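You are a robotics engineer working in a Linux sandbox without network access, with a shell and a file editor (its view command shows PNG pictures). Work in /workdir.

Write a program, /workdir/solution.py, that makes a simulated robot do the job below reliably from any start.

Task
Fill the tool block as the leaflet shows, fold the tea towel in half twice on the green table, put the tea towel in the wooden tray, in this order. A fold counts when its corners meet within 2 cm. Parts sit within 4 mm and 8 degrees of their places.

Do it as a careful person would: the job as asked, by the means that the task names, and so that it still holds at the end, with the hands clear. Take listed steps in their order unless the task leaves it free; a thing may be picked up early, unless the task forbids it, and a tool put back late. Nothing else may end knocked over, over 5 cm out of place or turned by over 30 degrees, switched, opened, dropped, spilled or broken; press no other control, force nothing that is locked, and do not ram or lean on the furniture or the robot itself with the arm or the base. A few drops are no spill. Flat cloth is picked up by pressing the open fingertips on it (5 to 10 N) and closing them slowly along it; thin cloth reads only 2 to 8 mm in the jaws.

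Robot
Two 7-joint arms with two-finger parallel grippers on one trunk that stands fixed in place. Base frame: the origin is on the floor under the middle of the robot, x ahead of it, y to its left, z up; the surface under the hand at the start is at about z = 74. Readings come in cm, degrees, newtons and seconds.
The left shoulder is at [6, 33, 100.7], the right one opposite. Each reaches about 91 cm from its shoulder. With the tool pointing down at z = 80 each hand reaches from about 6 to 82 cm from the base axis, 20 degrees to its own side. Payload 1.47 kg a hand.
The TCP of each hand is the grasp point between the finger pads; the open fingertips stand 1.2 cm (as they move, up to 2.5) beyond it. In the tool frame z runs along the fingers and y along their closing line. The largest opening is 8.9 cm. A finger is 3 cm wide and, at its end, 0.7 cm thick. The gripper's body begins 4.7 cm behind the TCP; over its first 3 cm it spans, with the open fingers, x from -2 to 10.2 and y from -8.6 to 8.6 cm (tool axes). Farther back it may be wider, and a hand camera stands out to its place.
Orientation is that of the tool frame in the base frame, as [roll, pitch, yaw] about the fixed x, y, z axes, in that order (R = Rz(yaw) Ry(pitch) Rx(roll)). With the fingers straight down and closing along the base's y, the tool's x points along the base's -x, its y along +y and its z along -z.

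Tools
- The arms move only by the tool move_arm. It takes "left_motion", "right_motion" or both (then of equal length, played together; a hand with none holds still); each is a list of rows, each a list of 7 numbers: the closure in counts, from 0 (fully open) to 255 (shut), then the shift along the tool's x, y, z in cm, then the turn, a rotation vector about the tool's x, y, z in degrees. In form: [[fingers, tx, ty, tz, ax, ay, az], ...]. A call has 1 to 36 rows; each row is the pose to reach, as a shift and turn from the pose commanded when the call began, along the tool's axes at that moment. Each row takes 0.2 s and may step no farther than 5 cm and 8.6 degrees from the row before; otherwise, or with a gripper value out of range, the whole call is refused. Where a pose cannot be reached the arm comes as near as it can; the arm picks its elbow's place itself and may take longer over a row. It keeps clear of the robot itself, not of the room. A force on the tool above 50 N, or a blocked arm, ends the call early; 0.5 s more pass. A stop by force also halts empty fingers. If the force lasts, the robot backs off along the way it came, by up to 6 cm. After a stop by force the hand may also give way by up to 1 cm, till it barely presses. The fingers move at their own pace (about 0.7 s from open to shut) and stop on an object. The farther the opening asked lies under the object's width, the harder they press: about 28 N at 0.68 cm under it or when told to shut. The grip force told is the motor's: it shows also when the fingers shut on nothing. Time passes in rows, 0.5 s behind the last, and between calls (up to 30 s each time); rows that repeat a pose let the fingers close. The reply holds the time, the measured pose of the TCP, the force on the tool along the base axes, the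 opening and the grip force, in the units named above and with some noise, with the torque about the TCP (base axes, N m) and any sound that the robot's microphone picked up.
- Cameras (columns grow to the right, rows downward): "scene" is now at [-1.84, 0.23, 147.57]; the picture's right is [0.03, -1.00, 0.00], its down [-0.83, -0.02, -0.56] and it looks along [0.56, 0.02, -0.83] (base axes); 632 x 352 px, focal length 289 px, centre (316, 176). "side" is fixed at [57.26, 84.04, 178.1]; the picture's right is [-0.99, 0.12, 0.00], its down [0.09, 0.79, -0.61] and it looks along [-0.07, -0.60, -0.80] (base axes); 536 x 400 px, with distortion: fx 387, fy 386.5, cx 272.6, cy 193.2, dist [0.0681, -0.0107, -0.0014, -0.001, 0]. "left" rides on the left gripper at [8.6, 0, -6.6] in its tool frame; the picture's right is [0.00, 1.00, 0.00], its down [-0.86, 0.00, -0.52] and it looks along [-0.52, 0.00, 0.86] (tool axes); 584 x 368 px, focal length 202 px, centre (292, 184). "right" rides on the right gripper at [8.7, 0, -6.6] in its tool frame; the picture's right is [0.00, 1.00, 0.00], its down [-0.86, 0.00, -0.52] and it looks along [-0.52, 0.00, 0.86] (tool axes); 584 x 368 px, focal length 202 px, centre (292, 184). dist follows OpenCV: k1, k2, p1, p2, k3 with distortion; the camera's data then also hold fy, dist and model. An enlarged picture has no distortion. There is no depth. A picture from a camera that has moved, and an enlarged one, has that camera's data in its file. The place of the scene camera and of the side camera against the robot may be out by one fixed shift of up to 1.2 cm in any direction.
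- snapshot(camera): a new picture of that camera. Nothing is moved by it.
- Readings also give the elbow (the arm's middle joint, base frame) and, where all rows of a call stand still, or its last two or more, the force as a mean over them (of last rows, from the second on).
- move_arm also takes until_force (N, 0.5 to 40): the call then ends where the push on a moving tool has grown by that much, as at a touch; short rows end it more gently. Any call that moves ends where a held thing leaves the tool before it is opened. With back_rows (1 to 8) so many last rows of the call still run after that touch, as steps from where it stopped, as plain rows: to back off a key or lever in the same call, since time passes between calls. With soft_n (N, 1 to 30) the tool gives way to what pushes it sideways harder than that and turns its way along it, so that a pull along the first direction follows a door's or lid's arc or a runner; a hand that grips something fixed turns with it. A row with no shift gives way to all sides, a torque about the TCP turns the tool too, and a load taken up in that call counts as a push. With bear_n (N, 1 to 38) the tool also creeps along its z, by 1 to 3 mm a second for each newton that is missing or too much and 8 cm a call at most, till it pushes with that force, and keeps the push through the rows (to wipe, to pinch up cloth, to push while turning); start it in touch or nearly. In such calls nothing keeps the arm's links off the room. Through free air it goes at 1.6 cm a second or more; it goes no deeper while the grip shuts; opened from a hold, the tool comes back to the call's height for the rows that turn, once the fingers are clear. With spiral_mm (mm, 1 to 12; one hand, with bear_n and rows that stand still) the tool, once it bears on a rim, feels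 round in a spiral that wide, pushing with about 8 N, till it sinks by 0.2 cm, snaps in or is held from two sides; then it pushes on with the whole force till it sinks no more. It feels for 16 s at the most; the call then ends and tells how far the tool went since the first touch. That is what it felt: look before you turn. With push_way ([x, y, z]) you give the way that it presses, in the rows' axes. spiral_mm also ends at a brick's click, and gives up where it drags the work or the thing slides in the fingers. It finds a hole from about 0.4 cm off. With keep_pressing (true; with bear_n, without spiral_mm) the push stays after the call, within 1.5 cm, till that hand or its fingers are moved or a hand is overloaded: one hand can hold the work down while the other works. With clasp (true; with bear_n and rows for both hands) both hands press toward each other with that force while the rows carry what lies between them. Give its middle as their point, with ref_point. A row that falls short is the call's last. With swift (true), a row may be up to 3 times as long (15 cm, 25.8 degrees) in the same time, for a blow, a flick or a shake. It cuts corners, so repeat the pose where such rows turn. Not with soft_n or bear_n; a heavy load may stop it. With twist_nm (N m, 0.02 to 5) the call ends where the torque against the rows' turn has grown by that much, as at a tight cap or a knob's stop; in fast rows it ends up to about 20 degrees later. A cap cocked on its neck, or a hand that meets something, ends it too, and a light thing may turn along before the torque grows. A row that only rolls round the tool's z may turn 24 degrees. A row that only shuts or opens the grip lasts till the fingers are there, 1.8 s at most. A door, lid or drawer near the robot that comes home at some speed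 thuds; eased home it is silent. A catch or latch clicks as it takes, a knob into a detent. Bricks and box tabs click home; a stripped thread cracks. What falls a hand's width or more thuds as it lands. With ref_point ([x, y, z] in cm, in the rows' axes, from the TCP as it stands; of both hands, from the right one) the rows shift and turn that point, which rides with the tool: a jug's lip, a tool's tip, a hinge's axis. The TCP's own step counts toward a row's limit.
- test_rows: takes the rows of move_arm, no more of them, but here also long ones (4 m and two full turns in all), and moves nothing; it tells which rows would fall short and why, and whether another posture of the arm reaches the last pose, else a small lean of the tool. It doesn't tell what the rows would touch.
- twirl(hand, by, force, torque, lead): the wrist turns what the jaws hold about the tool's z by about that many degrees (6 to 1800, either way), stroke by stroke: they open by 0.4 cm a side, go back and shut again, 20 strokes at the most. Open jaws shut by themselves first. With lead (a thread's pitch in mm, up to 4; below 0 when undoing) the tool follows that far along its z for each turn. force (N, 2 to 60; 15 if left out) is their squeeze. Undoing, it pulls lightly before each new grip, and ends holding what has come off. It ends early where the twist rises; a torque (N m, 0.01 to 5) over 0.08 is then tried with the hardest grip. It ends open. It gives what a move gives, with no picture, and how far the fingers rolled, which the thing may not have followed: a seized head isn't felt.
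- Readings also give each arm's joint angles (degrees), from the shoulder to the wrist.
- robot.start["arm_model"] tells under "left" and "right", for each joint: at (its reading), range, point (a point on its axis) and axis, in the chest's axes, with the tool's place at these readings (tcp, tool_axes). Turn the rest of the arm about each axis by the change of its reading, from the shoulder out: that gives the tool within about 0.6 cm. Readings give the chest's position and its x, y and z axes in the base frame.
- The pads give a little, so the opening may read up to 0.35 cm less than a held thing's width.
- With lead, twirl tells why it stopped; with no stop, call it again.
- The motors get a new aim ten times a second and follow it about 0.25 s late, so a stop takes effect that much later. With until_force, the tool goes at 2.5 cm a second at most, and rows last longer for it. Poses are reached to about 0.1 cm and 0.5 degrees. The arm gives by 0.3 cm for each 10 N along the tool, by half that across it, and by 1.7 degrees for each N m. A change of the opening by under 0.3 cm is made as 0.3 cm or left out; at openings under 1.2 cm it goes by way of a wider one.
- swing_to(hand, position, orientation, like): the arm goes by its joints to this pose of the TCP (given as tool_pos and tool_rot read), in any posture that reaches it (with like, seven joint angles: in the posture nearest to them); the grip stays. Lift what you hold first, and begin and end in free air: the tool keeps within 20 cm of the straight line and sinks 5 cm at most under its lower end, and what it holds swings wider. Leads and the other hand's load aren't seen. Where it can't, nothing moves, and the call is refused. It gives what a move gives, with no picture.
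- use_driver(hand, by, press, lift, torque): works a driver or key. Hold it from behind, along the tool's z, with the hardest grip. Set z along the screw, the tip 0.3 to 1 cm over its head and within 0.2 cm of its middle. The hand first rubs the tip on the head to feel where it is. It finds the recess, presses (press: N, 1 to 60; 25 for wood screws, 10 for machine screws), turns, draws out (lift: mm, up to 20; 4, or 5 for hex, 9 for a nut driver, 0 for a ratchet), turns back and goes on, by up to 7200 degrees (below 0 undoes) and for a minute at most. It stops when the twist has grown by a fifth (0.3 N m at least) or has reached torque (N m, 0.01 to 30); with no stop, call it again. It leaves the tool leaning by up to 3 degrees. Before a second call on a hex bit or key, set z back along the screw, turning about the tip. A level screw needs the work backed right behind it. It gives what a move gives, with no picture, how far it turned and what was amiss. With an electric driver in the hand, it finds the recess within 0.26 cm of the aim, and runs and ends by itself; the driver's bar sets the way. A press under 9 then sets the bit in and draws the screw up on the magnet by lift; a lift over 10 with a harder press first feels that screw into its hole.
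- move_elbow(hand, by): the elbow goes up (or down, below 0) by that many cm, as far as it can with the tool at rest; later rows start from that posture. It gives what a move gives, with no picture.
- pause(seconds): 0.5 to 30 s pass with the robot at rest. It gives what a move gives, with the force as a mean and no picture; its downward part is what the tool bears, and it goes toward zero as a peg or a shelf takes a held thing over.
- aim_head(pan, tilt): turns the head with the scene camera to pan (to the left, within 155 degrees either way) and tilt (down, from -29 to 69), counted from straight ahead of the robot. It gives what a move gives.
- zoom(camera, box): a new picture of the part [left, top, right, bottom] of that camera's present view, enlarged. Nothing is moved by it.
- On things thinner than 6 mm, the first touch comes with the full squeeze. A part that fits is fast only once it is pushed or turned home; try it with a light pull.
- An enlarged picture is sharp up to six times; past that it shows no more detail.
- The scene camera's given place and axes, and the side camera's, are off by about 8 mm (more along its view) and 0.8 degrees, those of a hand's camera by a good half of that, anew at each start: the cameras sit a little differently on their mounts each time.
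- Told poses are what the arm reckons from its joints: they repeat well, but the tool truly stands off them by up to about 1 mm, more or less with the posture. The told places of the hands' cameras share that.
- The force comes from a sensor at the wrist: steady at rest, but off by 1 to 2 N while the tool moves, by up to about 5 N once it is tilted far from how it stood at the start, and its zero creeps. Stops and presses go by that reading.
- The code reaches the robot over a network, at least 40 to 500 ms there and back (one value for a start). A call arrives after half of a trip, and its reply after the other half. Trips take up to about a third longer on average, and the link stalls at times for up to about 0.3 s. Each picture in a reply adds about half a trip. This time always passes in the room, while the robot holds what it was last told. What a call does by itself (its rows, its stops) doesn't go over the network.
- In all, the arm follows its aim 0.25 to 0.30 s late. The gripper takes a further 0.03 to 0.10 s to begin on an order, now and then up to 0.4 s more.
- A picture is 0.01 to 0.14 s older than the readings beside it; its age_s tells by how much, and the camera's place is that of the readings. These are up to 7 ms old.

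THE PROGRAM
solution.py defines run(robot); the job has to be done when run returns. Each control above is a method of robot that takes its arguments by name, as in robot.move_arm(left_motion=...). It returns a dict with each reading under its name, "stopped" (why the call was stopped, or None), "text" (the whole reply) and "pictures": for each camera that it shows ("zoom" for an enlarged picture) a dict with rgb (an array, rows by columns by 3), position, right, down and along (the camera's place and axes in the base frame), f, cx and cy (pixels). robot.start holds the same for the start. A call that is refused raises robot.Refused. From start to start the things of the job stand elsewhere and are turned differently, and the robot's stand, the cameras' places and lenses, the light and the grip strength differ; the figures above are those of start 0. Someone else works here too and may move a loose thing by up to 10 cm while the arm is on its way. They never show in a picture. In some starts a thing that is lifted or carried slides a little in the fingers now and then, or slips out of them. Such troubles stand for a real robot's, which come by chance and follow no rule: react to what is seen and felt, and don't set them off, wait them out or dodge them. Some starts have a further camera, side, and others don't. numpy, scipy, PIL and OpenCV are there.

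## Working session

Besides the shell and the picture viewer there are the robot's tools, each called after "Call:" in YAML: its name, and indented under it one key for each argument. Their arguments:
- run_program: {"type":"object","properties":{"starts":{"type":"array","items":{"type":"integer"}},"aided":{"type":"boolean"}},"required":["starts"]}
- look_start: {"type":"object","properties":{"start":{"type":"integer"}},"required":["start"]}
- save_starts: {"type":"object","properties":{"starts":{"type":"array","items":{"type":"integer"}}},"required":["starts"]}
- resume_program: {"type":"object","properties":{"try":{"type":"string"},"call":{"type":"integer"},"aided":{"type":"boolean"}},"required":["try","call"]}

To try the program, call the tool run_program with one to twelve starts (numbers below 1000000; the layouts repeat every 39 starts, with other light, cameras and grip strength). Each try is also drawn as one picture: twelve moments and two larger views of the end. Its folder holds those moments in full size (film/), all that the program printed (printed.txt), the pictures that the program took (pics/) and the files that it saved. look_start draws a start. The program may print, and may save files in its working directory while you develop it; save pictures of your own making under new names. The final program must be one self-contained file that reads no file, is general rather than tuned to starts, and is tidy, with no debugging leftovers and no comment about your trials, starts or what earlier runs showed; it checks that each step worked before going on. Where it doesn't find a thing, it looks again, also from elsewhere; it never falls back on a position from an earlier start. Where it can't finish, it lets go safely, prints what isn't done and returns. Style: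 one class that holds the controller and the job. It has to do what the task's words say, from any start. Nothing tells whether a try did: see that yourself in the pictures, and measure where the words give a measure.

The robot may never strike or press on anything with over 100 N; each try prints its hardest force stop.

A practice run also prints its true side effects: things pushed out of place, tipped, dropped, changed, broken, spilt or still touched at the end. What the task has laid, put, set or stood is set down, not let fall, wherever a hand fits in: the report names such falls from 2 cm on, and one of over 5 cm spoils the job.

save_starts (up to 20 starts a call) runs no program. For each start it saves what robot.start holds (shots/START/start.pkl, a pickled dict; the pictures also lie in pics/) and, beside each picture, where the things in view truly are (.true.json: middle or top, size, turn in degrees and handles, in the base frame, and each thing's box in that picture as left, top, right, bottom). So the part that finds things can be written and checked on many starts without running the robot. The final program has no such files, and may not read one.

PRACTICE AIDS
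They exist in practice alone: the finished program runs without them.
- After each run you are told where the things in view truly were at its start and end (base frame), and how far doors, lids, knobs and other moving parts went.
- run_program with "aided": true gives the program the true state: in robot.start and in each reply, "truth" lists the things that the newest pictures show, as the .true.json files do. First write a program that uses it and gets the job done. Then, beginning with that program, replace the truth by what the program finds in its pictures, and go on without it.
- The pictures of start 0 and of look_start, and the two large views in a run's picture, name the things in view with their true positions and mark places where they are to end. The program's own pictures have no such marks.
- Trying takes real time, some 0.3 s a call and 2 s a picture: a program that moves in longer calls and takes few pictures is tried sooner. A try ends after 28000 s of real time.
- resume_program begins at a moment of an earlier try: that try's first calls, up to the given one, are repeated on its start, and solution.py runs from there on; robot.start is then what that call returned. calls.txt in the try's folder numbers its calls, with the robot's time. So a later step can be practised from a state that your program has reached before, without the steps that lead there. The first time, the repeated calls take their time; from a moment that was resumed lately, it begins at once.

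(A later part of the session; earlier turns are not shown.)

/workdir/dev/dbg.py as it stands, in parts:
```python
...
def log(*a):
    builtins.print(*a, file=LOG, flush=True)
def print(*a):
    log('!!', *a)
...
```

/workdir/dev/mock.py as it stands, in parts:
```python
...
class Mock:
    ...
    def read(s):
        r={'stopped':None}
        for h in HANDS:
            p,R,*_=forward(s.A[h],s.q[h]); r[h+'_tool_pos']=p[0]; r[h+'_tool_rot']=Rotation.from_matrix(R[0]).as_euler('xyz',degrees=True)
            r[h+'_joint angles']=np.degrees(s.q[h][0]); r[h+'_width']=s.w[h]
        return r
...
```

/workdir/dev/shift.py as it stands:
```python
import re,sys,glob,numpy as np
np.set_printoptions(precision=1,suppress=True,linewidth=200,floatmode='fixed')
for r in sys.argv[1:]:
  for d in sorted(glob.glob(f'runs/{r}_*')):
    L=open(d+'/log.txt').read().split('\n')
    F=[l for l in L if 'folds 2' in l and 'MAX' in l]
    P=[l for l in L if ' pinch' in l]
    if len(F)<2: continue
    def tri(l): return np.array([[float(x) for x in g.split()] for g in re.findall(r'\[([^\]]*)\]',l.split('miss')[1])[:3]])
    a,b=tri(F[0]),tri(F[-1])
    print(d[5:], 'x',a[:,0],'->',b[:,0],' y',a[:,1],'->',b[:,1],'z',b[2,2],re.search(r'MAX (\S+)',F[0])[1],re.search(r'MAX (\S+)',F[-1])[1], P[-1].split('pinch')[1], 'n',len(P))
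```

Call:
run_program:
  starts: [23416,23422,23426,23424,23407,23418,23430,23404,23425,23400,23412,23433]
  aided: true

```text
start 23416: the program ran to its end; ended at 222 s after 86 calls; force stops 0; side effects: none; picture: runs/066_start23416/film.png
truly, at the start (base frame, cm): tool block middle [71.8, 28.9, 76.0], turned -93.0 degrees; little spade middle [51.6, 30.0, 74.7], turned 177.0 degrees; little rake middle [40.9, 31.6, 74.7], turned 176.0 degrees; little tamper middle [55.3, 28.1, 74.7], turned -180.0 degrees; little brush middle [46.5, 27.3, 74.7], turned 178.0 degrees; little dibber middle [60.4, 30.9, 74.7], turned 172.0 degrees; gravel vial middle [82.4, -16.5, 77.0], turned 173.0 degrees; sand vial middle [78.7, -9.0, 77.0], turned 135.0 degrees; charcoal vial middle [74.8, 13.0, 77.0], turned 168.0 degrees; chalk vial middle [62.1, 15.7, 77.0], turned 155.0 degrees; bark vial middle [76.1, -16.3, 77.0], turned 6.0 degrees; tea towel middle [54.7, -8.4, 74.1], its own corners [[39.8, -28.9, 74.1], [68.0, -29.1, 74.1], [68.9, 11.2, 74.1], [40.7, 11.4, 74.1]], 100% lying open; green table top [76.5, -5.0, 74.0], turned 90.0 degrees; wooden tray top [60.8, -46.4, 74.5], turned 75.0 degrees; wooden tray middle [60.8, -46.4, 75.4], turned -105.0 degrees
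truly, at the end (base frame, cm): tool block middle [71.8, 28.9, 76.0], turned -93.0 degrees; little spade middle [51.6, 30.0, 74.7], turned 177.0 degrees; little rake middle [40.9, 31.6, 74.7], turned 176.0 degrees; little tamper middle [55.3, 28.1, 74.7], turned -180.0 degrees; little brush middle [46.5, 27.3, 74.7], turned 178.0 degrees; little dibber middle [60.4, 30.9, 74.7], turned 172.0 degrees; gravel vial middle [82.4, -16.5, 77.0], turned 173.0 degrees; sand vial middle [78.7, -9.0, 77.0], turned 135.0 degrees; charcoal vial middle [74.8, 13.0, 77.0], turned 168.0 degrees; chalk vial middle [62.1, 15.7, 77.0], turned 155.0 degrees; bark vial middle [76.1, -16.3, 77.0], turned 6.0 degrees; tea towel middle [60.5, -45.4, 75.0], its own corners [[67.2, -55.2, 74.6], [67.4, -54.7, 74.8], [67.0, -55.2, 74.9], [67.2, -54.1, 76.0]], 27% lying open; green table top [76.5, -5.0, 74.0], turned 90.0 degrees; wooden tray top [60.4, -45.7, 74.5], turned 76.0 degrees; wooden tray middle [60.4, -45.7, 75.4], turned -104.0 degrees

start 23422: the program ran to its end; ended at 200 s after 90 calls; force stops 0; side effects: none; picture: runs/066_start23422/film.png
truly, at the start (base frame, cm): tool block middle [66.4, 20.2, 76.0], turned -100.0 degrees; little spade middle [45.7, 21.6, 74.7], turned -180.0 degrees; little rake middle [36.0, 22.9, 74.7], turned -177.0 degrees; little tamper middle [50.9, 27.2, 74.7], turned -176.0 degrees; little brush middle [41.4, 23.7, 74.7], turned 176.0 degrees; little dibber middle [56.3, 24.1, 74.7], turned -173.0 degrees; gravel vial middle [75.3, -15.3, 77.0], turned -109.0 degrees; sand vial middle [67.0, -3.5, 77.0], turned -45.0 degrees; charcoal vial middle [66.7, -16.1, 77.0], turned 175.0 degrees; chalk vial middle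 [52.1, 10.2, 77.0], turned 56.0 degrees; bark vial middle [45.1, 10.1, 77.0], turned 138.0 degrees; tea towel middle [48.1, -15.1, 74.1], its own corners [[33.0, -35.4, 74.1], [61.1, -35.9, 74.1], [62.5, 4.3, 74.1], [34.4, 4.9, 74.1]], 100% lying open; green table top [71.5, -10.0, 74.0], turned 90.0 degrees; wooden tray top [62.6, -52.3, 74.5], turned 71.0 degrees
truly, at the end (base frame, cm): tool block middle [66.4, 20.2, 76.0], turned -100.0 degrees; little spade middle [45.7, 21.6, 74.7], turned -180.0 degrees; little rake middle [36.0, 22.9, 74.7], turned -177.0 degrees; little tamper middle [50.9, 27.2, 74.7], turned -176.0 degrees; little brush middle [41.4, 23.7, 74.7], turned 176.0 degrees; little dibber middle [56.3, 24.1, 74.7], turned -173.0 degrees; gravel vial middle [75.3, -15.3, 77.0], turned -109.0 degrees; sand vial middle [67.0, -3.5, 77.0], turned -45.0 degrees; charcoal vial middle [68.2, -16.7, 77.0], turned -168.0 degrees; chalk vial middle [52.1, 10.2, 77.0], turned 56.0 degrees; bark vial middle [45.1, 10.2, 77.0], turned 138.0 degrees; tea towel middle [62.3, -50.9, 74.9], its own corners [[69.5, -61.1, 74.6], [69.3, -60.7, 74.8], [70.1, -59.2, 74.9], [68.4, -58.9, 75.2]], 27% lying open; green table top [71.5, -10.0, 74.0], turned 90.0 degrees; wooden tray top [62.6, -52.0, 74.5], turned 72.0 degrees; wooden tray middle [62.6, -52.0, 75.4], turned -108.0 degrees; folded yellow t-shirt middle [56.5, 66.8, 77.1], turned -89.0 degrees

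start 23426: the program ran to its end; ended at 334 s after 149 calls; force stops 2, the hardest at 50 N; side effects: none; picture: runs/066_start23426/film.png
truly, at the start (base frame, cm): tool block middle [57.7, 21.3, 76.0], turned -81.0 degrees; little spade middle [34.8, 18.0, 74.7], turned -179.0 degrees; little rake middle [26.1, 20.1, 74.7], turned 175.0 degrees; little tamper middle [39.8, 19.4, 74.7], turned 172.0 degrees; little brush middle [30.9, 18.0, 74.7], turned 178.0 degrees; little dibber middle [45.8, 19.2, 74.7], turned -167.0 degrees; gravel vial middle [41.9, 6.4, 77.0], turned 57.0 degrees; sand vial middle [58.5, -13.9, 77.0], turned 145.0 degrees; charcoal vial middle [59.0, -28.1, 77.0], turned -125.0 degrees; chalk vial middle [56.2, -7.5, 77.0], turned 77.0 degrees; bark vial middle [71.6, -18.3, 77.0], turned 84.0 degrees; tea towel middle [39.7, -18.4, 74.1], its own corners [[24.9, -38.9, 74.1], [53.0, -39.1, 74.1], [53.9, 1.2, 74.1], [25.7, 1.4, 74.1]], 100% lying open; green table top [61.5, -15.0, 74.0], turned 90.0 degrees; wooden tray top [41.6, -56.6, 74.5], turned 75.0 degrees
truly, at the end (base frame, cm): tool block middle [57.7, 21.3, 76.0], turned -81.0 degrees; little spade middle [34.8, 18.0, 74.7], turned -179.0 degrees; little rake middle [26.1, 20.1, 74.7], turned 175.0 degrees; little tamper middle [39.8, 19.4, 74.7], turned 172.0 degrees; little brush middle [30.9, 18.0, 74.7], turned 178.0 degrees; little dibber middle [45.8, 19.2, 74.7], turned -167.0 degrees; gravel vial middle [41.9, 6.4, 77.0], turned 57.0 degrees; sand vial middle [58.5, -13.9, 77.0], turned 145.0 degrees; charcoal vial middle [59.0, -28.1, 77.0], turned -125.0 degrees; chalk vial middle [42.4, -54.1, 76.2], turned -152.0 degrees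; bark vial middle [71.6, -18.3, 77.0], turned 84.0 degrees; tea towel middle [42.4, -56.6, 75.2], its own corners [[48.7, -66.1, 74.6], [47.4, -67.4, 74.7], [47.2, -67.3, 74.8], [45.5, -66.5, 75.5]], 26% lying open; green table top [61.5, -15.0, 74.0], turned 90.0 degrees; wooden tray top [40.8, -55.7, 74.5], turned 73.0 degrees; folded yellow t-shirt middle [46.5, 61.8, 77.1], turned -89.0 degrees; folded yellow t-shirt middle [46.8, 62.2, 75.0], turned -91.0 degrees

start 23424: the program ran to its end; ended at 200 s after 85 calls; force stops 0; side effects: none; picture: runs/066_start23424/film.png
truly, at the start (base frame, cm): tool block middle [61.9, 22.9, 76.0], turned -79.0 degrees; little spade middle [41.1, 11.7, 74.8], turned -176.0 degrees; little rake middle [31.7, 11.2, 74.7], turned 179.0 degrees; little tamper middle [46.8, 18.2, 74.7], turned -178.0 degrees; little brush middle [36.7, 14.1, 74.7], turned -179.0 degrees; little dibber middle [51.6, 11.8, 74.7], turned 174.0 degrees; gravel vial middle [70.2, -10.3, 77.0], turned -22.0 degrees; sand vial middle [67.9, -26.7, 77.0], turned 50.0 degrees; charcoal vial middle [80.6, -14.1, 77.0], turned -168.0 degrees; chalk vial middle [61.5, -12.8, 77.0], turned -104.0 degrees; bark vial middle [64.9, -5.7, 77.0], turned 171.0 degrees; tea towel middle [44.0, -15.7, 74.1], its own corners [[29.1, -36.1, 74.1], [57.2, -36.4, 74.1], [58.2, 3.8, 74.1], [30.1, 4.0, 74.4]], 100% lying open; green table top [66.5, -15.0, 74.0], turned 90.0 degrees; wooden tray top [55.4, -55.7, 74.5], turned 71.0 degrees; wooden tray middle [55.4, -55.7, 75.4], turned -109.0 degrees
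truly, at the end (base frame, cm): tool block middle [61.9, 22.9, 76.0], turned -79.0 degrees; little spade middle [41.3, 11.5, 74.7], turned -170.0 degrees; little rake middle [31.7, 11.2, 74.7], turned 179.0 degrees; little tamper middle [46.8, 18.2, 74.7], turned -178.0 degrees; little brush middle [36.1, 14.0, 74.7], turned -179.0 degrees; little dibber middle [51.6, 11.8, 74.7], turned 174.0 degrees; gravel vial middle [70.2, -10.3, 77.0], turned -22.0 degrees; sand vial middle [67.9, -26.7, 77.0], turned 50.0 degrees; charcoal vial middle [80.6, -14.1, 77.0], turned -168.0 degrees; chalk vial middle [61.5, -12.8, 77.0], turned -104.0 degrees; bark vial middle [64.9, -5.7, 77.0], turned 171.0 degrees; tea towel middle [54.9, -55.0, 74.9], its own corners [[60.8, -65.2, 74.6], [60.6, -65.1, 74.8], [60.4, -65.3, 74.8], [60.4, -64.6, 75.8]], 27% lying open; green table top [66.5, -15.0, 74.0], turned 90.0 degrees; wooden tray top [55.1, -55.2, 74.5], turned 71.0 degrees; wooden tray middle [55.1, -55.2, 75.4], turned -109.0 degrees; folded yellow t-shirt middle [51.5, 61.8, 77.1], turned -89.0 degrees

start 23407: the program ran to its end; ended at 205 s after 88 calls; force stops 0; side effects: none; picture: runs/066_start23407/film.png
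truly, at the start (base frame, cm): tool block middle [56.3, 49.5, 76.0], turned -86.0 degrees; little spade middle [35.4, 37.5, 74.7], turned 174.0 degrees; little rake middle [25.7, 35.6, 74.7], turned -172.0 degrees; little tamper middle [40.4, 38.9, 74.7], turned -174.0 degrees; little brush middle [30.6, 37.1, 74.7], turned -180.0 degrees; little dibber middle [45.2, 42.4, 74.7], turned -174.0 degrees; gravel vial middle [41.7, 25.2, 77.0], turned 176.0 degrees; sand vial middle [64.5, 14.1, 77.0], turned 98.0 degrees; charcoal vial middle [63.8, 2.5, 77.0], turned 99.0 degrees; chalk vial middle [63.7, 24.9, 77.0], turned -23.0 degrees; bark vial middle [32.3, 24.8, 77.0], turned 144.0 degrees; tea towel middle [40.9, 0.1, 74.1], its own corners [[26.1, -20.4, 74.1], [54.2, -20.6, 74.1], [55.0, 19.7, 74.1], [26.9, 19.9, 74.1]], 100% lying open; green table top [61.5, 5.0, 74.0], turned 90.0 degrees; wooden tray top [44.4, -36.8, 74.5], turned 63.0 degrees
truly, at the end (base frame, cm): tool block middle [56.3, 49.5, 76.0], turned -86.0 degrees; little spade middle [35.4, 37.5, 74.7], turned 174.0 degrees; little rake middle [25.7, 35.6, 74.7], turned -172.0 degrees; little tamper middle [40.4, 38.9, 74.7], turned -174.0 degrees; little brush middle [30.6, 37.1, 74.7], turned -180.0 degrees; little dibber middle [45.2, 42.4, 74.7], turned -174.0 degrees; gravel vial middle [41.7, 25.2, 77.0], turned 176.0 degrees; sand vial middle [64.5, 14.1, 77.0], turned 98.0 degrees; charcoal vial middle [63.8, 2.5, 77.0], turned 99.0 degrees; chalk vial middle [63.7, 24.9, 77.0], turned -23.0 degrees; bark vial middle [32.3, 24.8, 77.0], turned 144.0 degrees; tea towel middle [44.6, -37.2, 74.9], its own corners [[49.9, -47.9, 74.6], [49.8, -47.5, 74.8], [49.3, -48.1, 74.9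], [48.4, -47.7, 75.6]], 28% lying open; green table top [61.5, 5.0, 74.0], turned 90.0 degrees; wooden tray top [44.8, -37.4, 74.5], turned 63.0 degrees; wooden tray middle [44.8, -37.4, 75.4], turned -117.0 degrees; folded yellow t-shirt middle [46.5, 81.8, 77.1], turned -89.0 degrees

start 23418: the program ran to its end; ended at 224 s after 99 calls; force stops 0; side effects: none; picture: runs/066_start23418/film.png
truly, at the start (base frame, cm): tool block middle [57.6, 38.9, 76.0], turned -99.0 degrees; little spade middle [35.2, 33.2, 74.7], turned -176.0 degrees; little rake middle [25.5, 33.4, 74.7], turned -174.0 degrees; little tamper middle [40.1, 42.6, 74.7], turned 179.0 degrees; little brush middle [30.2, 32.5, 74.7], turned 178.0 degrees; little dibber middle [44.6, 34.2, 74.7], turned 178.0 degrees; gravel vial middle [57.4, 13.6, 77.0], turned 126.0 degrees; sand vial middle [74.5, -0.3, 77.0], turned 2.0 degrees; charcoal vial middle [63.3, 0.3, 77.0], turned 176.0 degrees; chalk vial middle [57.2, 22.3, 77.0], turned -65.0 degrees; bark vial middle [57.3, -1.9, 77.0], turned 106.0 degrees; tea towel middle [37.5, 0.0, 74.1], its own corners [[21.9, -19.8, 74.1], [49.4, -20.7, 76.0], [52.5, 18.9, 74.1], [24.4, 20.3, 74.1]], 100% lying open; green table top [61.5, 5.0, 74.0], turned 90.0 degrees; wooden tray top [52.7, -34.5, 74.5], turned 62.0 degrees; tool block leaflet middle [77.0, 28.3, 87.3], turned -89.0 degrees; wooden tray middle [52.7, -34.5, 75.4], turned -118.0 degrees
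truly, at the end (base frame, cm): tool block middle [57.6, 38.9, 76.0], turned -99.0 degrees; little spade middle [35.2, 33.2, 74.7], turned -176.0 degrees; little rake middle [25.5, 33.4, 74.7], turned -174.0 degrees; little tamper middle [40.1, 42.6, 74.7], turned 179.0 degrees; little brush middle [30.2, 32.5, 74.7], turned 178.0 degrees; little dibber middle [44.6, 34.2, 74.7], turned 178.0 degrees; gravel vial middle [58.7, 13.1, 77.0], turned 102.0 degrees; sand vial middle [74.5, -0.3, 77.0], turned 2.0 degrees; charcoal vial middle [63.3, 0.3, 77.0], turned 176.0 degrees; chalk vial middle [57.2, 22.3, 77.0], turned -65.0 degrees; bark vial middle [58.8, -3.1, 77.0], turned 133.0 degrees; tea towel middle [53.0, -34.3, 74.9], its own corners [[58.7, -45.1, 74.7], [57.9, -44.8, 74.8], [57.9, -45.1, 74.9], [56.1, -44.6, 75.3]], 28% lying open; green table top [61.5, 5.0, 74.0], turned 90.0 degrees; wooden tray top [52.8, -34.8, 74.5], turned 62.0 degrees; wooden tray middle [52.8, -34.8, 75.4], turned -118.0 degrees; folded yellow t-shirt middle [46.5, 81.8, 77.1], turned -89.0 degrees

start 23430: the program ran to its end; ended at 194 s after 94 calls; force stops 0; side effects: none; picture: runs/066_start23430/film.png
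truly, at the start (base frame, cm): tool block middle [60.5, 49.2, 76.0], turned -72.0 degrees; little spade middle [40.6, 40.1, 74.7], turned 172.0 degrees; little rake middle [30.4, 34.1, 74.7], turned 178.0 degrees; little tamper middle [45.3, 38.1, 74.7], turned -180.0 degrees; little brush middle [35.7, 37.1, 74.7], turned 177.0 degrees; little dibber middle [48.8, 38.6, 74.7], turned -179.0 degrees; gravel vial middle [66.7, 13.1, 77.0], turned -131.0 degrees; sand vial middle [74.7, 3.9, 77.0], turned 33.0 degrees; charcoal vial middle [63.4, -4.6, 77.0], turned 8.0 degrees; chalk vial middle [69.0, 3.5, 77.0], turned -73.0 degrees; bark vial middle [61.3, 13.5, 77.0], turned -98.0 degrees; tea towel middle [42.2, 2.1, 74.1], its own corners [[27.2, -18.3, 74.1], [55.4, -18.6, 74.1], [56.5, 21.6, 74.1], [28.3, 22.0, 74.1]], 100% lying open; green table top [66.5, 5.0, 74.0], turned 90.0 degrees; wooden tray top [46.6, -33.8, 74.5], turned 88.0 degrees; wooden tray middle [46.6, -33.8, 75.4], turned -92.0 degrees
truly, at the end (base frame, cm): tool block middle [60.5, 49.2, 76.0], turned -72.0 degrees; little spade middle [40.6, 40.1, 74.7], turned 172.0 degrees; little rake middle [30.4, 34.1, 74.7], turned 178.0 degrees; little tamper middle [45.3, 38.1, 74.7], turned -180.0 degrees; little brush middle [35.7, 37.1, 74.7], turned 177.0 degrees; little dibber middle [48.8, 38.6, 74.7], turned -179.0 degrees; gravel vial middle [66.7, 13.1, 77.0], turned -131.0 degrees; sand vial middle [74.7, 3.9, 77.0], turned 33.0 degrees; charcoal vial middle [63.4, -4.6, 77.0], turned 8.0 degrees; chalk vial middle [69.0, 3.5, 77.0], turned -73.0 degrees; bark vial middle [61.3, 13.5, 77.0], turned -98.0 degrees; tea towel middle [45.8, -33.3, 75.0], its own corners [[54.2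, -40.2, 74.6], [53.4, -40.1, 74.7], [57.4, -40.1, 74.6], [54.7, -40.7, 75.6]], 27% lying open; green table top [66.5, 5.0, 74.0], turned 90.0 degrees; wooden tray top [46.6, -33.6, 74.5], turned 89.0 degrees; wooden tray middle [46.6, -33.6, 75.4], turned -91.0 degrees

start 23404: the program ran to its end; ended at 202 s after 88 calls; force stops 0; side effects: none; picture: runs/066_start23404/film.png
truly, at the start (base frame, cm): tool block middle [54.5, 37.8, 76.0], turned 87.0 degrees; little spade middle [34.8, 27.3, 74.7], turned -178.0 degrees; little rake middle [26.6, 23.7, 74.7], turned 172.0 degrees; little tamper middle [40.1, 21.5, 74.7], turned -173.0 degrees; little brush middle [31.1, 26.4, 74.7], turned -180.0 degrees; little dibber middle [45.2, 22.4, 74.7], turned -173.0 degrees; gravel vial middle [67.9, 1.4, 77.0], turned -177.0 degrees; sand vial middle [57.4, -9.7, 77.0], turned -55.0 degrees; charcoal vial middle [62.7, -11.6, 77.0], turned -173.0 degrees; chalk vial middle [59.9, 7.2, 77.0], turned 33.0 degrees; bark vial middle [61.5, -2.4, 77.0], turned -97.0 degrees; tea towel middle [37.3, -9.1, 74.1], its own corners [[23.1, -30.0, 74.1], [51.3, -29.3, 74.1], [50.8, 10.9, 74.1], [22.7, 10.3, 74.1]], 100% lying open; green table top [61.5, -5.0, 74.0], turned 90.0 degrees; wooden tray top [39.9, -47.5, 74.5], turned 107.0 degrees; tool block leaflet middle [76.2, 30.0, 87.3], turned -85.0 degrees
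truly, at the end (base frame, cm): tool block middle [54.5, 37.8, 76.0], turned 87.0 degrees; little spade middle [34.8, 27.3, 74.7], turned -178.0 degrees; little rake middle [26.6, 23.7, 74.7], turned 172.0 degrees; little tamper middle [40.1, 21.5, 74.7], turned -173.0 degrees; little brush middle [31.1, 26.4, 74.7], turned -180.0 degrees; little dibber middle [45.2, 22.4, 74.7], turned -173.0 degrees; gravel vial middle [67.9, 1.4, 77.0], turned -177.0 degrees; sand vial middle [57.4, -9.7, 77.0], turned -55.0 degrees; charcoal vial middle [62.7, -11.6, 77.0], turned -173.0 degrees; chalk vial middle [59.9, 7.2, 77.0], turned 33.0 degrees; bark vial middle [61.5, -2.4, 77.0], turned -97.0 degrees; tea towel middle [39.4, -47.9, 74.9], its own corners [[50.7, -51.9, 74.6], [50.5, -51.6, 74.8], [50.5, -52.0, 74.9], [49.7, -52.0, 75.6]], 27% lying open; green table top [61.5, -5.0, 74.0], turned 90.0 degrees; wooden tray top [40.2, -48.0, 74.5], turned 105.0 degrees; wooden tray middle [40.2, -48.0, 75.4], turned -75.0 degrees; folded yellow t-shirt middle [46.5, 71.8, 77.1], turned -89.0 degrees

start 23425: the program ran to its end; ended at 185 s after 87 calls; force stops 0; side effects: none; picture: runs/066_start23425/film.png
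truly, at the start (base frame, cm): tool block middle [64.1, 45.5, 76.0], turned 100.0 degrees; little spade middle [46.2, 40.0, 74.7], turned 179.0 degrees; little rake middle [37.4, 32.8, 74.7], turned 177.0 degrees; little tamper middle [50.3, 38.1, 74.7], turned -180.0 degrees; little brush middle [41.6, 36.6, 74.7], turned 178.0 degrees; little dibber middle [53.9, 37.7, 74.7], turned -178.0 degrees; gravel vial middle [76.3, -12.4, 77.0], turned -167.0 degrees; sand vial middle [74.2, 0.8, 77.0], turned -18.0 degrees; charcoal vial middle [68.6, -5.4, 77.0], turned 31.0 degrees; chalk vial middle [67.4, 19.6, 77.0], turned 177.0 degrees; bark vial middle [68.5, 25.2, 77.0], turned -79.0 degrees; tea towel middle [51.3, 3.5, 74.1], its own corners [[36.4, -16.9, 74.1], [64.5, -17.1, 74.1], [65.5, 23.1, 74.1], [37.4, 23.4, 74.1]], 100% lying open; green table top [71.5, 5.0, 74.0], turned 90.0 degrees; wooden tray top [53.9, -35.7, 74.5], turned 104.0 degrees; wooden tray middle [53.9, -35.7, 75.4], turned -76.0 degrees
truly, at the end (base frame, cm): tool block middle [64.1, 45.5, 76.0], turned 100.0 degrees; little spade middle [46.2, 40.0, 74.7], turned 179.0 degrees; little rake middle [37.4, 32.8, 74.7], turned 177.0 degrees; little tamper middle [50.3, 38.1, 74.7], turned -180.0 degrees; little brush middle [41.6, 36.6, 74.7], turned 178.0 degrees; little dibber middle [53.9, 37.7, 74.7], turned -178.0 degrees; gravel vial middle [76.3, -12.4, 77.0], turned -167.0 degrees; sand vial middle [74.2, 0.8, 77.0], turned -18.0 degrees; charcoal vial middle [68.6, -5.4, 77.0], turned 31.0 degrees; chalk vial middle [66.0, 23.6, 75.5], turned -153.0 degrees; bark vial middle [68.6, 25.2, 77.0], turned -79.0 degrees; tea towel middle [52.6, -35.4, 75.0], its own corners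 [[63.7, -39.8, 74.6], [63.0, -40.1, 74.8], [63.4, -40.2, 74.9], [62.2, -40.6, 75.6]], 28% lying open; green table top [71.5, 5.0, 74.0], turned 90.0 degrees; wooden tray top [53.5, -35.3, 74.5], turned 104.0 degrees; wooden tray middle [53.5, -35.3, 75.4], turned -76.0 degrees

start 23400: the program ran to its end; ended at 184 s after 86 calls; force stops 0; side effects: none; picture: runs/066_start23400/film.png
truly, at the start (base frame, cm): tool block middle [59.6, 33.7, 76.0], turned 89.0 degrees; little spade middle [41.1, 30.8, 74.7], turned -174.0 degrees; little rake middle [29.5, 25.2, 74.7], turned -180.0 degrees; little tamper middle [45.3, 33.1, 74.7], turned -180.0 degrees; little brush middle [35.3, 31.6, 74.7], turned 179.0 degrees; little dibber middle [50.7, 32.6, 74.7], turned 167.0 degrees; gravel vial middle [66.4, 6.8, 77.0], turned 146.0 degrees; sand vial middle [83.0, -2.7, 77.0], turned 166.0 degrees; charcoal vial middle [67.6, -9.2, 77.0], turned -148.0 degrees; chalk vial middle [84.6, 5.7, 77.0], turned 20.0 degrees; bark vial middle [64.6, 16.8, 77.0], turned -86.0 degrees; tea towel middle [42.8, -4.6, 74.1], its own corners [[28.8, -25.6, 74.1], [56.9, -24.7, 74.1], [56.2, 15.5, 74.1], [28.1, 14.6, 74.1]], 100% lying open; green table top [66.5, 0.0, 74.0], turned 90.0 degrees; wooden tray top [58.4, -40.9, 74.5], turned 70.0 degrees; wooden tray middle [58.4, -40.9, 75.4], turned -110.0 degrees
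truly, at the end (base frame, cm): tool block middle [59.6, 33.7, 76.0], turned 89.0 degrees; little spade middle [41.1, 30.8, 74.7], turned -174.0 degrees; little rake middle [29.5, 25.2, 74.7], turned -180.0 degrees; little tamper middle [45.3, 33.1, 74.7], turned -180.0 degrees; little brush middle [35.3, 31.6, 74.7], turned 179.0 degrees; little dibber middle [50.7, 32.6, 74.7], turned 167.0 degrees; gravel vial middle [66.4, 6.8, 77.0], turned 146.0 degrees; sand vial middle [83.0, -2.7, 77.0], turned 166.0 degrees; charcoal vial middle [67.6, -9.2, 77.0], turned -148.0 degrees; chalk vial middle [84.6, 5.7, 77.0], turned 20.0 degrees; bark vial middle [64.6, 16.8, 77.0], turned -86.0 degrees; tea towel middle [57.2, -39.2, 74.9], its own corners [[63.5, -49.6, 74.6], [63.3, -49.3, 74.8], [63.3, -49.2, 74.9], [62.0, -48.8, 75.5]], 27% lying open; green table top [66.5, 0.0, 74.0], turned 90.0 degrees; wooden tray top [57.8, -40.4, 74.5], turned 69.0 degrees; wooden tray middle [57.8, -40.4, 75.4], turned -111.0 degrees; folded yellow t-shirt middle [51.5, 76.8, 77.1], turned -89.0 degrees

start 23412: the program ran to its end; ended at 193 s after 88 calls; force stops 0; side effects: none; picture: runs/066_start23412/film.png
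truly, at the start (base frame, cm): tool block middle [62.7, 22.2, 76.0], turned -89.0 degrees; little spade middle [40.9, 25.5, 74.7], turned 174.0 degrees; little rake middle [31.5, 22.1, 74.7], turned -180.0 degrees; little tamper middle [46.1, 25.3, 74.7], turned -177.0 degrees; little brush middle [35.5, 23.7, 74.7], turned 177.0 degrees; little dibber middle [51.4, 29.0, 74.7], turned -170.0 degrees; gravel vial middle [69.0, 3.6, 77.0], turned 125.0 degrees; sand vial middle [65.3, -8.2, 77.0], turned 133.0 degrees; charcoal vial middle [63.8, -19.4, 77.0], turned -94.0 degrees; chalk vial middle [61.8, 5.9, 77.0], turned -161.0 degrees; bark vial middle [54.2, 9.4, 77.0], turned 126.0 degrees; tea towel middle [44.7, -13.4, 74.1], its own corners [[29.9, -33.8, 74.1], [58.0, -34.1, 74.1], [58.9, 6.2, 74.1], [30.7, 6.4, 74.1]], 100% lying open; green table top [66.5, -10.0, 74.0], turned 90.0 degrees; wooden tray top [51.4, -53.9, 74.5], turned 103.0 degrees
truly, at the end (base frame, cm): tool block middle [62.7, 22.2, 76.0], turned -89.0 degrees; little spade middle [40.9, 25.5, 74.7], turned 174.0 degrees; little rake middle [31.5, 22.1, 74.7], turned -180.0 degrees; little tamper middle [46.1, 25.3, 74.7], turned -177.0 degrees; little brush middle [35.5, 23.7, 74.7], turned 177.0 degrees; little dibber middle [51.4, 29.0, 74.7], turned -170.0 degrees; gravel vial middle [69.0, 3.6, 77.0], turned 125.0 degrees; sand vial middle [65.3, -8.2, 77.0], turned 133.0 degrees; charcoal vial middle [63.8, -19.4, 77.0], turned -94.0 degrees; chalk vial middle [61.8, 5.9, 77.0], turned -161.0 degrees; bark vial middle [54.2, 9.4, 77.0], turned 126.0 degrees; tea towel middle [50.3, -53.7, 75.0], its own corners [[61.4, -58.2, 74.6], [61.1, -57.8, 74.8], [61.0, -58.8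, 74.9], [60.3, -58.8, 75.4]], 27% lying open; green table top [66.5, -10.0, 74.0], turned 90.0 degrees; wooden tray top [51.1, -53.8, 74.5], turned 103.0 degrees; wooden tray middle [51.1, -53.8, 75.4], turned -77.0 degrees; folded yellow t-shirt middle [51.5, 66.8, 77.1], turned -89.0 degrees

start 23433: the program ran to its end; ended at 191 s after 87 calls; force stops 0; side effects: none; picture: runs/066_start23433/film.png
truly, at the start (base frame, cm): tool block middle [56.0, 39.9, 76.0], turned -100.0 degrees; little spade middle [35.7, 34.4, 74.7], turned 175.0 degrees; little rake middle [27.2, 32.8, 74.7], turned 179.0 degrees; little tamper middle [40.3, 38.9, 74.7], turned 179.0 degrees; little brush middle [31.2, 35.1, 74.7], turned -179.0 degrees; little dibber middle [44.5, 42.8, 74.7], turned -173.0 degrees; gravel vial middle [58.8, -2.3, 77.0], turned 80.0 degrees; sand vial middle [57.5, 7.6, 77.0], turned -68.0 degrees; charcoal vial middle [63.7, 14.4, 77.0], turned 44.0 degrees; chalk vial middle [59.4, 21.7, 77.0], turned -107.0 degrees; bark vial middle [64.0, 4.2, 77.0], turned 153.0 degrees; tea towel middle [39.9, 3.8, 74.1], its own corners [[24.9, -16.6, 74.1], [53.1, -16.9, 74.1], [54.2, 23.3, 74.1], [26.0, 23.7, 74.1]], 100% lying open; green table top [61.5, 5.0, 74.0], turned 90.0 degrees; wooden tray top [52.1, -38.8, 74.5], turned 104.0 degrees; wooden tray middle [52.1, -38.8, 75.4], turned -76.0 degrees
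truly, at the end (base frame, cm): tool block middle [56.0, 39.9, 76.0], turned -100.0 degrees; little spade middle [35.7, 34.4, 74.7], turned 175.0 degrees; little rake middle [27.2, 32.8, 74.7], turned 179.0 degrees; little tamper middle [40.3, 38.9, 74.7], turned 179.0 degrees; little brush middle [31.2, 35.1, 74.7], turned -179.0 degrees; little dibber middle [44.5, 42.8, 74.7], turned -173.0 degrees; gravel vial middle [58.8, -2.3, 77.0], turned 81.0 degrees; sand vial middle [57.5, 7.6, 77.0], turned -68.0 degrees; charcoal vial middle [63.7, 14.4, 77.0], turned 44.0 degrees; chalk vial middle [59.4, 21.7, 77.0], turned -107.0 degrees; bark vial middle [64.0, 4.2, 77.0], turned 153.0 degrees; tea towel middle [51.3, -38.7, 75.0], its own corners [[62.4, -43.0, 74.6], [61.7, -43.1, 74.8], [62.1, -43.1, 74.9], [61.6, -43.5, 75.4]], 27% lying open; green table top [61.5, 5.0, 74.0], turned 90.0 degrees; wooden tray top [52.2, -39.4, 74.5], turned 102.0 degrees; wooden tray middle [52.2, -39.4, 75.4], turned -78.0 degrees; folded yellow t-shirt middle [46.5, 81.8, 77.1], turned -89.0 degrees
```

```bash
cd /workdir; python dev/shift.py 066; grep -h '!!' runs/066*/log.txt | sort | uniq -c; grep -l '!!\|Trace' runs/066*/log.txt
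```

```text
066_start23400 x [ 0.1 -0.4 -0.4] -> [0.2 0.3 0.2]  y [ 0.5 -0.4  0.3] -> [0.3 0.3 1.7] z 0.9 1.12 1.92  [1.0, -0.03] [0.63] n 3
066_start23404 x [ 0.2 -0.7 -0.3] -> [ 0.3 -0.0  0.2]  y [ 0.2 -0.8  0.2] -> [0.1 0.2 1.0] z 1.0 1.47 1.42  [1.0, 0.75, -0.43] [0.64] n 3
066_start23407 x [ 0.3 -0.5 -0.4] -> [ 0.3 -0.5 -0.5]  y [ 0.4 -0.4  0.4] -> [0.3 0.4 1.4] z 1.0 1.33 1.81  [0.92, -0.19, 0.16] [0.55] n 3
066_start23412 x [ 0.4 -0.8 -0.5] -> [ 0.5 -0.5 -0.3]  y [ 0.3 -0.3  0.4] -> [0.2 0.5 1.2] z 0.8 1.35 1.49  [0.47] [0.75] n 3
066_start23416 x [ 0.5 -0.5  0.8] -> [ 0.5 -0.1  1.0]  y [ 0.1 -0.3 -0.9] -> [-0.0  0.2  0.4] z 1.4 1.81 1.78  [0.56] [0.72] n 3
066_start23418 x [-0.0 -0.5 -0.6] -> [-0.1 -0.3 -0.7]  y [ 0.5 -0.5  0.5] -> [0.8 0.7 2.5] z 0.6 1.43 2.71  [-0.1, 0.64] [0.72] n 3
066_start23422 x [0.3 2.0 0.7] -> [0.3 2.0 1.7]  y [ 0.3 -0.5  1.6] -> [0.3 0.0 1.8] z 0.6 2.82 2.53  [0.3] [0.48] n 3
066_start23424 x [-0.2 -1.0  0.0] -> [ 0.0 -0.2  0.4]  y [ 0.4 -0.0 -0.5] -> [0.2 0.3 0.6] z 1.2 1.50 1.40  [-0.09] [0.72] n 3
066_start23425 x [-0.5 -1.1 -1.1] -> [-0.1 -0.3 -0.4]  y [ 1.1 -0.4  0.8] -> [0.8 0.4 1.6] z 1.0 1.88 1.97  [1.0, 1.0, -0.32] [0.79] n 3
066_start23426 x [-1.4 -1.1 -0.3] -> [-1.6 -1.6 -1.5]  y [1.0 1.2 2.2] -> [0.8 1.1 2.9] z 0.9 2.49 3.39  [1.0, 1.0, -0.49] [0.36] n 4
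066_start23430 x [-0.0  0.0 -0.2] -> [ 0.1  0.3 -0.5]  y [ 1.0 -3.1  0.2] -> [ 0.8 -3.2 -0.5] z 1.0 4.11 4.00  [0.76, 0.04] [1.04] n 3
066_start23433 x [-0.1 -0.5 -0.5] -> [ 0.1 -0.0 -0.3]  y [ 0.6 -0.6  0.4] -> [0.7 0.3 0.9] z 0.8 1.36 1.24  [0.94, -0.24, 0.3] [0.65] n 3
      3 !! Trying again: the fingertips don't rest on the towel.
     10 !! Trying again: the right hand has no clear way.
      3 !! Trying again: the towel lies askew.
runs/066_start23424/log.txt
runs/066_start23426/log.txt
runs/066_start23430/log.txt
```

```bash
cd /workdir; for d in runs/066*; do echo "${d#*start} $(grep -h ' pinch' $d/log.txt | sed -E 's/.*pinch//' | tr '\n' '|') $(grep -h 'folds 1' $d/log.txt | tail -1| sed -E 's/.*miss//; s/ +/ /g')"; done; grep -B3 -m2 'no clear' runs/066_start23424/log.txt runs/066_start23430/log.txt | cut -c1-200; grep -c '!!' runs/066_start234{24,26,30}/log.txt;  grep '!!\|stopped\|tray \[' runs/066_start23426/log.txt | cut -c1-120 | head -30
```

```text
23400  [] [0.23, 0.23]| [0.19] [0.76]| [1.0, -0.03] [0.63]|  [0.2 0.6 0.9] [-0.5 -0.6 0.4]
23404  [] [0.23, 0.29]| [0.64] [0.72]| [1.0, 0.75, -0.43] [0.64]|  [0.3 0.3 0.8] [-0.6 -0.3 0.6]
23407  [] [0.28, 0.25]| [0.21] [0.75]| [0.92, -0.19, 0.16] [0.55]|  [0.3 0.5 0.6] [-0.2 -0.3 0.2]
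23412  [] [0.24, 0.24]| [0.33] [0.68]| [0.47] [0.75]|  [0.4 0.4 0.8] [-0.4 -0.4 0.5]
23416  [] [0.23, 0.23]| [0.02, 0.24] [0.61]| [0.56] [0.72]|  [0.5 0.2 0.4] [-0.9 -0.7 0.4]
23418  [] [0.23, 0.23]| [0.43] [0.75]| [-0.1, 0.64] [0.72]|  [0.1 0.6 0.8] [0.1 0. 0.6]
23422  [] [0.24, 0.24]| [-1.0, -0.25, 1.0] [0.48]| [0.3] [0.48]|  [0.4 0.4 0.9] [-0.6 -0.5 0.4]
23424  [] [0.25, 0.25]| [-1.0, 0.9] [0.65]| [-0.09] [0.72]|  [0.6 0.9 2.3] [-0.7 -0.3 0.4]
23425  [] [0.29, 0.25]| [0.25] [0.83]| [1.0, 1.0, -0.32] [0.79]|  [-0.5 1.2 0.5] [0.5 0.2 1.5]
23426  [] [5.61, 6.01]| [] [0.23, 0.26]| [0.15] [0.92]| [1.0, 1.0, -0.49] [0.36]|  [-1.4 0.8 1. ] [-0.8 -0.9 0.2]
23430  [] [0.24, 0.24]| [0.03, 1.0, 0.28] [0.65]| [0.76, 0.04] [1.04]|  [0.1 0.7 0.7] [ 0.1 -0.1 0.4]
23433  [] [0.24, 0.24]| [0.39] [0.65]| [0.94, -0.24, 0.3] [0.65]|  [0. 0.7 0.7] [ 0. -0.1 0.2]
runs/066_start23424/log.txt:1
runs/066_start23426/log.txt:13
runs/066_start23430/log.txt:2
!! Trying again: the fingertips don't rest on the towel.
!! Trying again: the fingertips don't rest on the towel.
!! Trying again: the fingertips don't rest on the towel.
   [62] stopped: stopped in row 1 (right hand): the force on the tool passed its limit at 50 N (the readings are from af
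   [71] stopped: stopped in row 5 (right hand): the force on the tool passed its limit at 50 N (the readings are from af
   [86] stopped: stopped in row 3 (right hand): the held thing left the tool; the commanded pose is now the measured one
[91 p17 t212]  tray [  0.    1.9 105.4]
[121 p22 t277]  tray [   0.    -1.9 -105.2]
!! Trying again: the right hand has no clear way.
!! Trying again: the right hand has no clear way.
!! Trying again: the right hand has no clear way.
!! Trying again: the right hand has no clear way.
!! Trying again: the right hand has no clear way.
!! Trying again: the right hand has no clear way.
!! Trying again: the right hand has no clear way.
!! Trying again: the right hand has no clear way.
!! Trying again: the right hand has no clear way.
!! Trying again: the right hand has no clear way.
```

```bash
cd /workdir; cat > dev/f2.py <<'E'
import re,sys,glob,numpy as np
np.set_printoptions(precision=1,suppress=True,linewidth=200,floatmode='fixed')
def tri(l,n=3): return np.array([[float(x) for x in g.split()] for g in re.findall(r'\[([^\]]*)\]',l.split('miss')[1])[:n]])
def f(v): return '('+' '.join(f'{x:.1f}'.replace('0.','.') for x in v)+')'
for r in sys.argv[1:]:
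  for d in sorted(glob.glob(f'runs/{r}_*')):
    try: L=open(d+'/log.txt').read().split('\n')
    except: continue
    for i,l in enumerate(L):
        if 'folds 1' in l and 'miss' in l:
            rest=[x for x in L[i+1:] if ' pinch' in x or 'towel folds' in x][:2]
            if len(rest)==2 and ' pinch' in rest[0] and 'MAX' in rest[1]:
                a=tri(l,2); b=tri(rest[1])
                print(d[5:8],d.split('start')[1], f(a[1]), rest[0].split('pinch')[1].replace('0.','.'), *map(f,b[1:]), re.search(r'MAX (\S+)',rest[1])[1])
E
python dev/f2.py 03{1,2,3,4,5,6,7,8,9} 04{0,1,2,3,4,5,6,7,8,9} 057 066
```

```text
031 7800 (-.5 -.4 .7)  [.07, .73] [.76] (-.3 .0 .3) (.2 .8 1.2) 1.46
031 7801 (-.6 -.3 .6)  [.34] [.77] (-.4 -.2 .3) (.2 .5 1.2) 1.32
031 7804 (-.6 -.3 .3)  [.05, .92, .15] [.73] (-.9 -.4 .3) (-.6 .7 1.3) 1.59
031 7810 (-.5 -.3 .6)  [-.14, .98, 1.0, -.04] [.67] (-.4 -.8 .3) (.0 .0 1.1) 1.26
031 7830 (-.6 -.3 .5)  [.44] [.72] (-.1 -.5 .3) (.2 .7 1.5) 1.72
031 7831 (-.5 -.5 .3)  [.14] [.7] (.0 -.4 .3) (.4 .9 1.7) 1.96
035 11718 (-.4 -.1 .4)  [.26] [.73] (-2.2 -.2 .0) (-1.9 1.1 1.4) 2.60
035 11720 (-.4 -.2 .3)  [.31] [.77] (-.9 -.6 .3) (-.7 .5 1.4) 1.64
035 11731 (-.4 -.3 .4)  [-.0, .8] [.71] (-.9 -.5 .3) (-.7 .6 1.4) 1.68
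040 12090 (-.3 -.4 .6)  [.32] [.73] (-.8 -.9 .3) (-.5 -.1 .9) 1.58
040 12094 (-.7 -.4 .1)  [.39] [.72] (-1.0 -.6 .2) (.1 -1.2 1.2) 1.73
040 12100 (-.6 -.2 .6)  [.38] [.71] (-.4 -.9 .3) (.1 .2 1.3) 1.57
040 12101 (-.2 .0 .5)  [.62] [.68] (-.3 -.6 .3) (-.2 .4 1.2) 1.35
040 12120 (-.7 -.3 .5)  [.4] [.71] (-.4 -.4 .3) (.1 .6 1.3) 1.50
040 12121 (-.6 -.4 .1)  [.42] [.7] (.1 -.6 .3) (.3 .7 1.5) 1.78
045 15600 (-.6 -.2 .5)  [.41] [.72] (-.4 -1.0 .3) (.3 -.9 1.3) 1.73
045 15601 (-.5 -.3 .6)  [.31] [.72] (-.5 -.8 .3) (.0 .1 1.2) 1.37
045 15604 (-.4 -.2 .8)  [.4] [.81] (-.4 -.7 .3) (.0 .3 1.3) 1.47
045 15610 (-.7 -.2 .6)  [-.35, .87] [.68] (.0 -.3 .3) (.5 -.5 1.3) 1.48
045 15611 (-.6 -.5 .3)  [.22] [.77] (-.2 -.8 .1) (.1 -.1 1.2) 1.34
045 15619 (-.7 -.4 .3)  [.17] [.69] (-1.1 -.3 .2) (.1 -1.1 1.2) 1.75
045 15621 (-.8 -.5 .4)  [.32] [.67] (-.6 -.2 .3) (.6 -.9 1.3) 1.71
045 15631 (-.6 -.5 .4)  [.36] [.72] (-.3 -.4 .3) (.2 .4 1.3) 1.37
047 15640 (-.3 -.1 .7)  [.35] [.77] (-.8 .0 .3) (-.5 .9 1.2) 1.58
047 15649 (-.7 -.4 .5)  [.44] [.76] (-1.0 .0 .0) (-.7 .7 1.2) 1.64
047 15660 (-.8 -.4 .4)  [.35] [.72] (-1.2 -.1 .1) (.1 -.7 1.1) 1.75
047 15669 (-.4 -.1 .4)  [.42] [.76] (-.9 -.2 .4) (-.6 .9 1.3) 1.69
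047 15675 (-.5 -.4 .7)  [.29] [.82] (-.8 -.2 .3) (-.3 .6 1.2) 1.37
049 15601 (.0 -.2 .6)  [.15] [.72] (-.5 -.5 .3) (-.4 .5 1.3) 1.45
049 15604 (-.1 -.1 .2)  [.36] [.76] (-.2 -.7 .3) (-.2 .2 1.2) 1.27
049 15621 (-.3 -.2 .6)  [.2] [.73] (-.1 -.1 .3) (.2 .7 1.2) 1.40
049 15649 (-.2 -.2 .3)  [-.08, .65] [.68] (-.5 -.4 .3) (-.5 .5 1.3) 1.48
049 15650 (.1 -.2 .4)  [.33] [.6] (.6 -1.9 .0) (.0 -1.1 .9) 2.54
049 15658 (.1 -.2 .2)  [.44] [.68] (-.2 -4.2 .0) (-.4 -.9 1.2) 4.82
049 15669 (-.2 -.3 .4)  [-.02, 1.0, .38] [.76] (-.2 -.5 .4) (-.1 .4 1.4) 1.46
049 15675 (-.3 -.2 .6)  [.38] [.74] (-.3 -.8 .4) (-.1 .2 1.2) 1.30
057 19502 (-.4 -.4 .3)  [.66] [.82] (-.7 -.1 .3) (-.6 .8 1.4) 1.72
057 19503 (-1.0 -.6 .5)  [.03, .9, .37] [.72] (-.4 -.5 .3) (.6 -1.1 .8) 1.49
057 19504 (-.8 -.5 .5)  [.18] [.72] (-.1 -.3 .8) (.4 -.4 .9) 1.21
057 19507 (-.7 -.5 .3)  [.62] [.74] (-.4 -.8 .4) (.2 -.7 1.3) 1.49
057 19509 (-1.0 -.6 .5)  [.28] [.43] (.1 -.1 .8) (7.0 7.4 2.9) 10.59
057 19511 (-.9 -.6 .3)  [.33] [.49] (1.7 .3 .3) (1.5 .6 3.1) 3.50
057 19518 (-.2 -.2 .9)  [.5] [.7] (-.7 -.3 .3) (-.4 .6 1.1) 1.32
057 19537 (-.7 -.6 .9)  [.29] [.66] (-.1 -.5 .3) (.7 .9 1.5) 2.01
066 23400 (-.5 -.6 .4)  [.19] [.76] (-.4 -.4 .3) (-.4 .3 1.0) 1.12
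066 23404 (-.6 -.3 .6)  [.64] [.72] (-.7 -.8 .3) (-.3 .2 1.3) 1.47
066 23407 (-.2 -.3 .2)  [.21] [.75] (-.5 -.4 .3) (-.4 .4 1.2) 1.33
066 23412 (-.4 -.4 .5)  [.33] [.68] (-.8 -.3 .3) (-.5 .4 1.1) 1.35
066 23416 (-.9 -.7 .4)  [.02, .24] [.61] (-.5 -.3 .3) (.8 -.9 1.4) 1.81
066 23418 (.1 .0 .6)  [.43] [.75] (-.5 -.5 .3) (-.6 .5 1.2) 1.43
066 23422 (-.6 -.5 .4)  [-1.0, -.25, 1.0] [.48] (2.0 -.5 .3) (.7 1.6 1.6) 2.82
066 23424 (-.7 -.3 .4)  [-1.0, .9] [.65] (-1.0 -.0 .2) (.0 -.5 1.2) 1.50
066 23425 (.5 .2 1.5)  [.25] [.83] (-1.1 -.4 .0) (-1.1 .8 1.3) 1.88
066 23426 (-.8 -.9 .2)  [.15] [.92] (-1.1 1.2 .2) (-.3 2.2 1.2) 2.49
066 23430 (.1 -.1 .4)  [.03, 1.0, .28] [.65] (.0 -3.1 .0) (-.2 .2 1.6) 4.11
066 23433 (.0 -.1 .2)  [.39] [.65] (-.5 -.6 .3) (-.5 .4 1.2) 1.36
```

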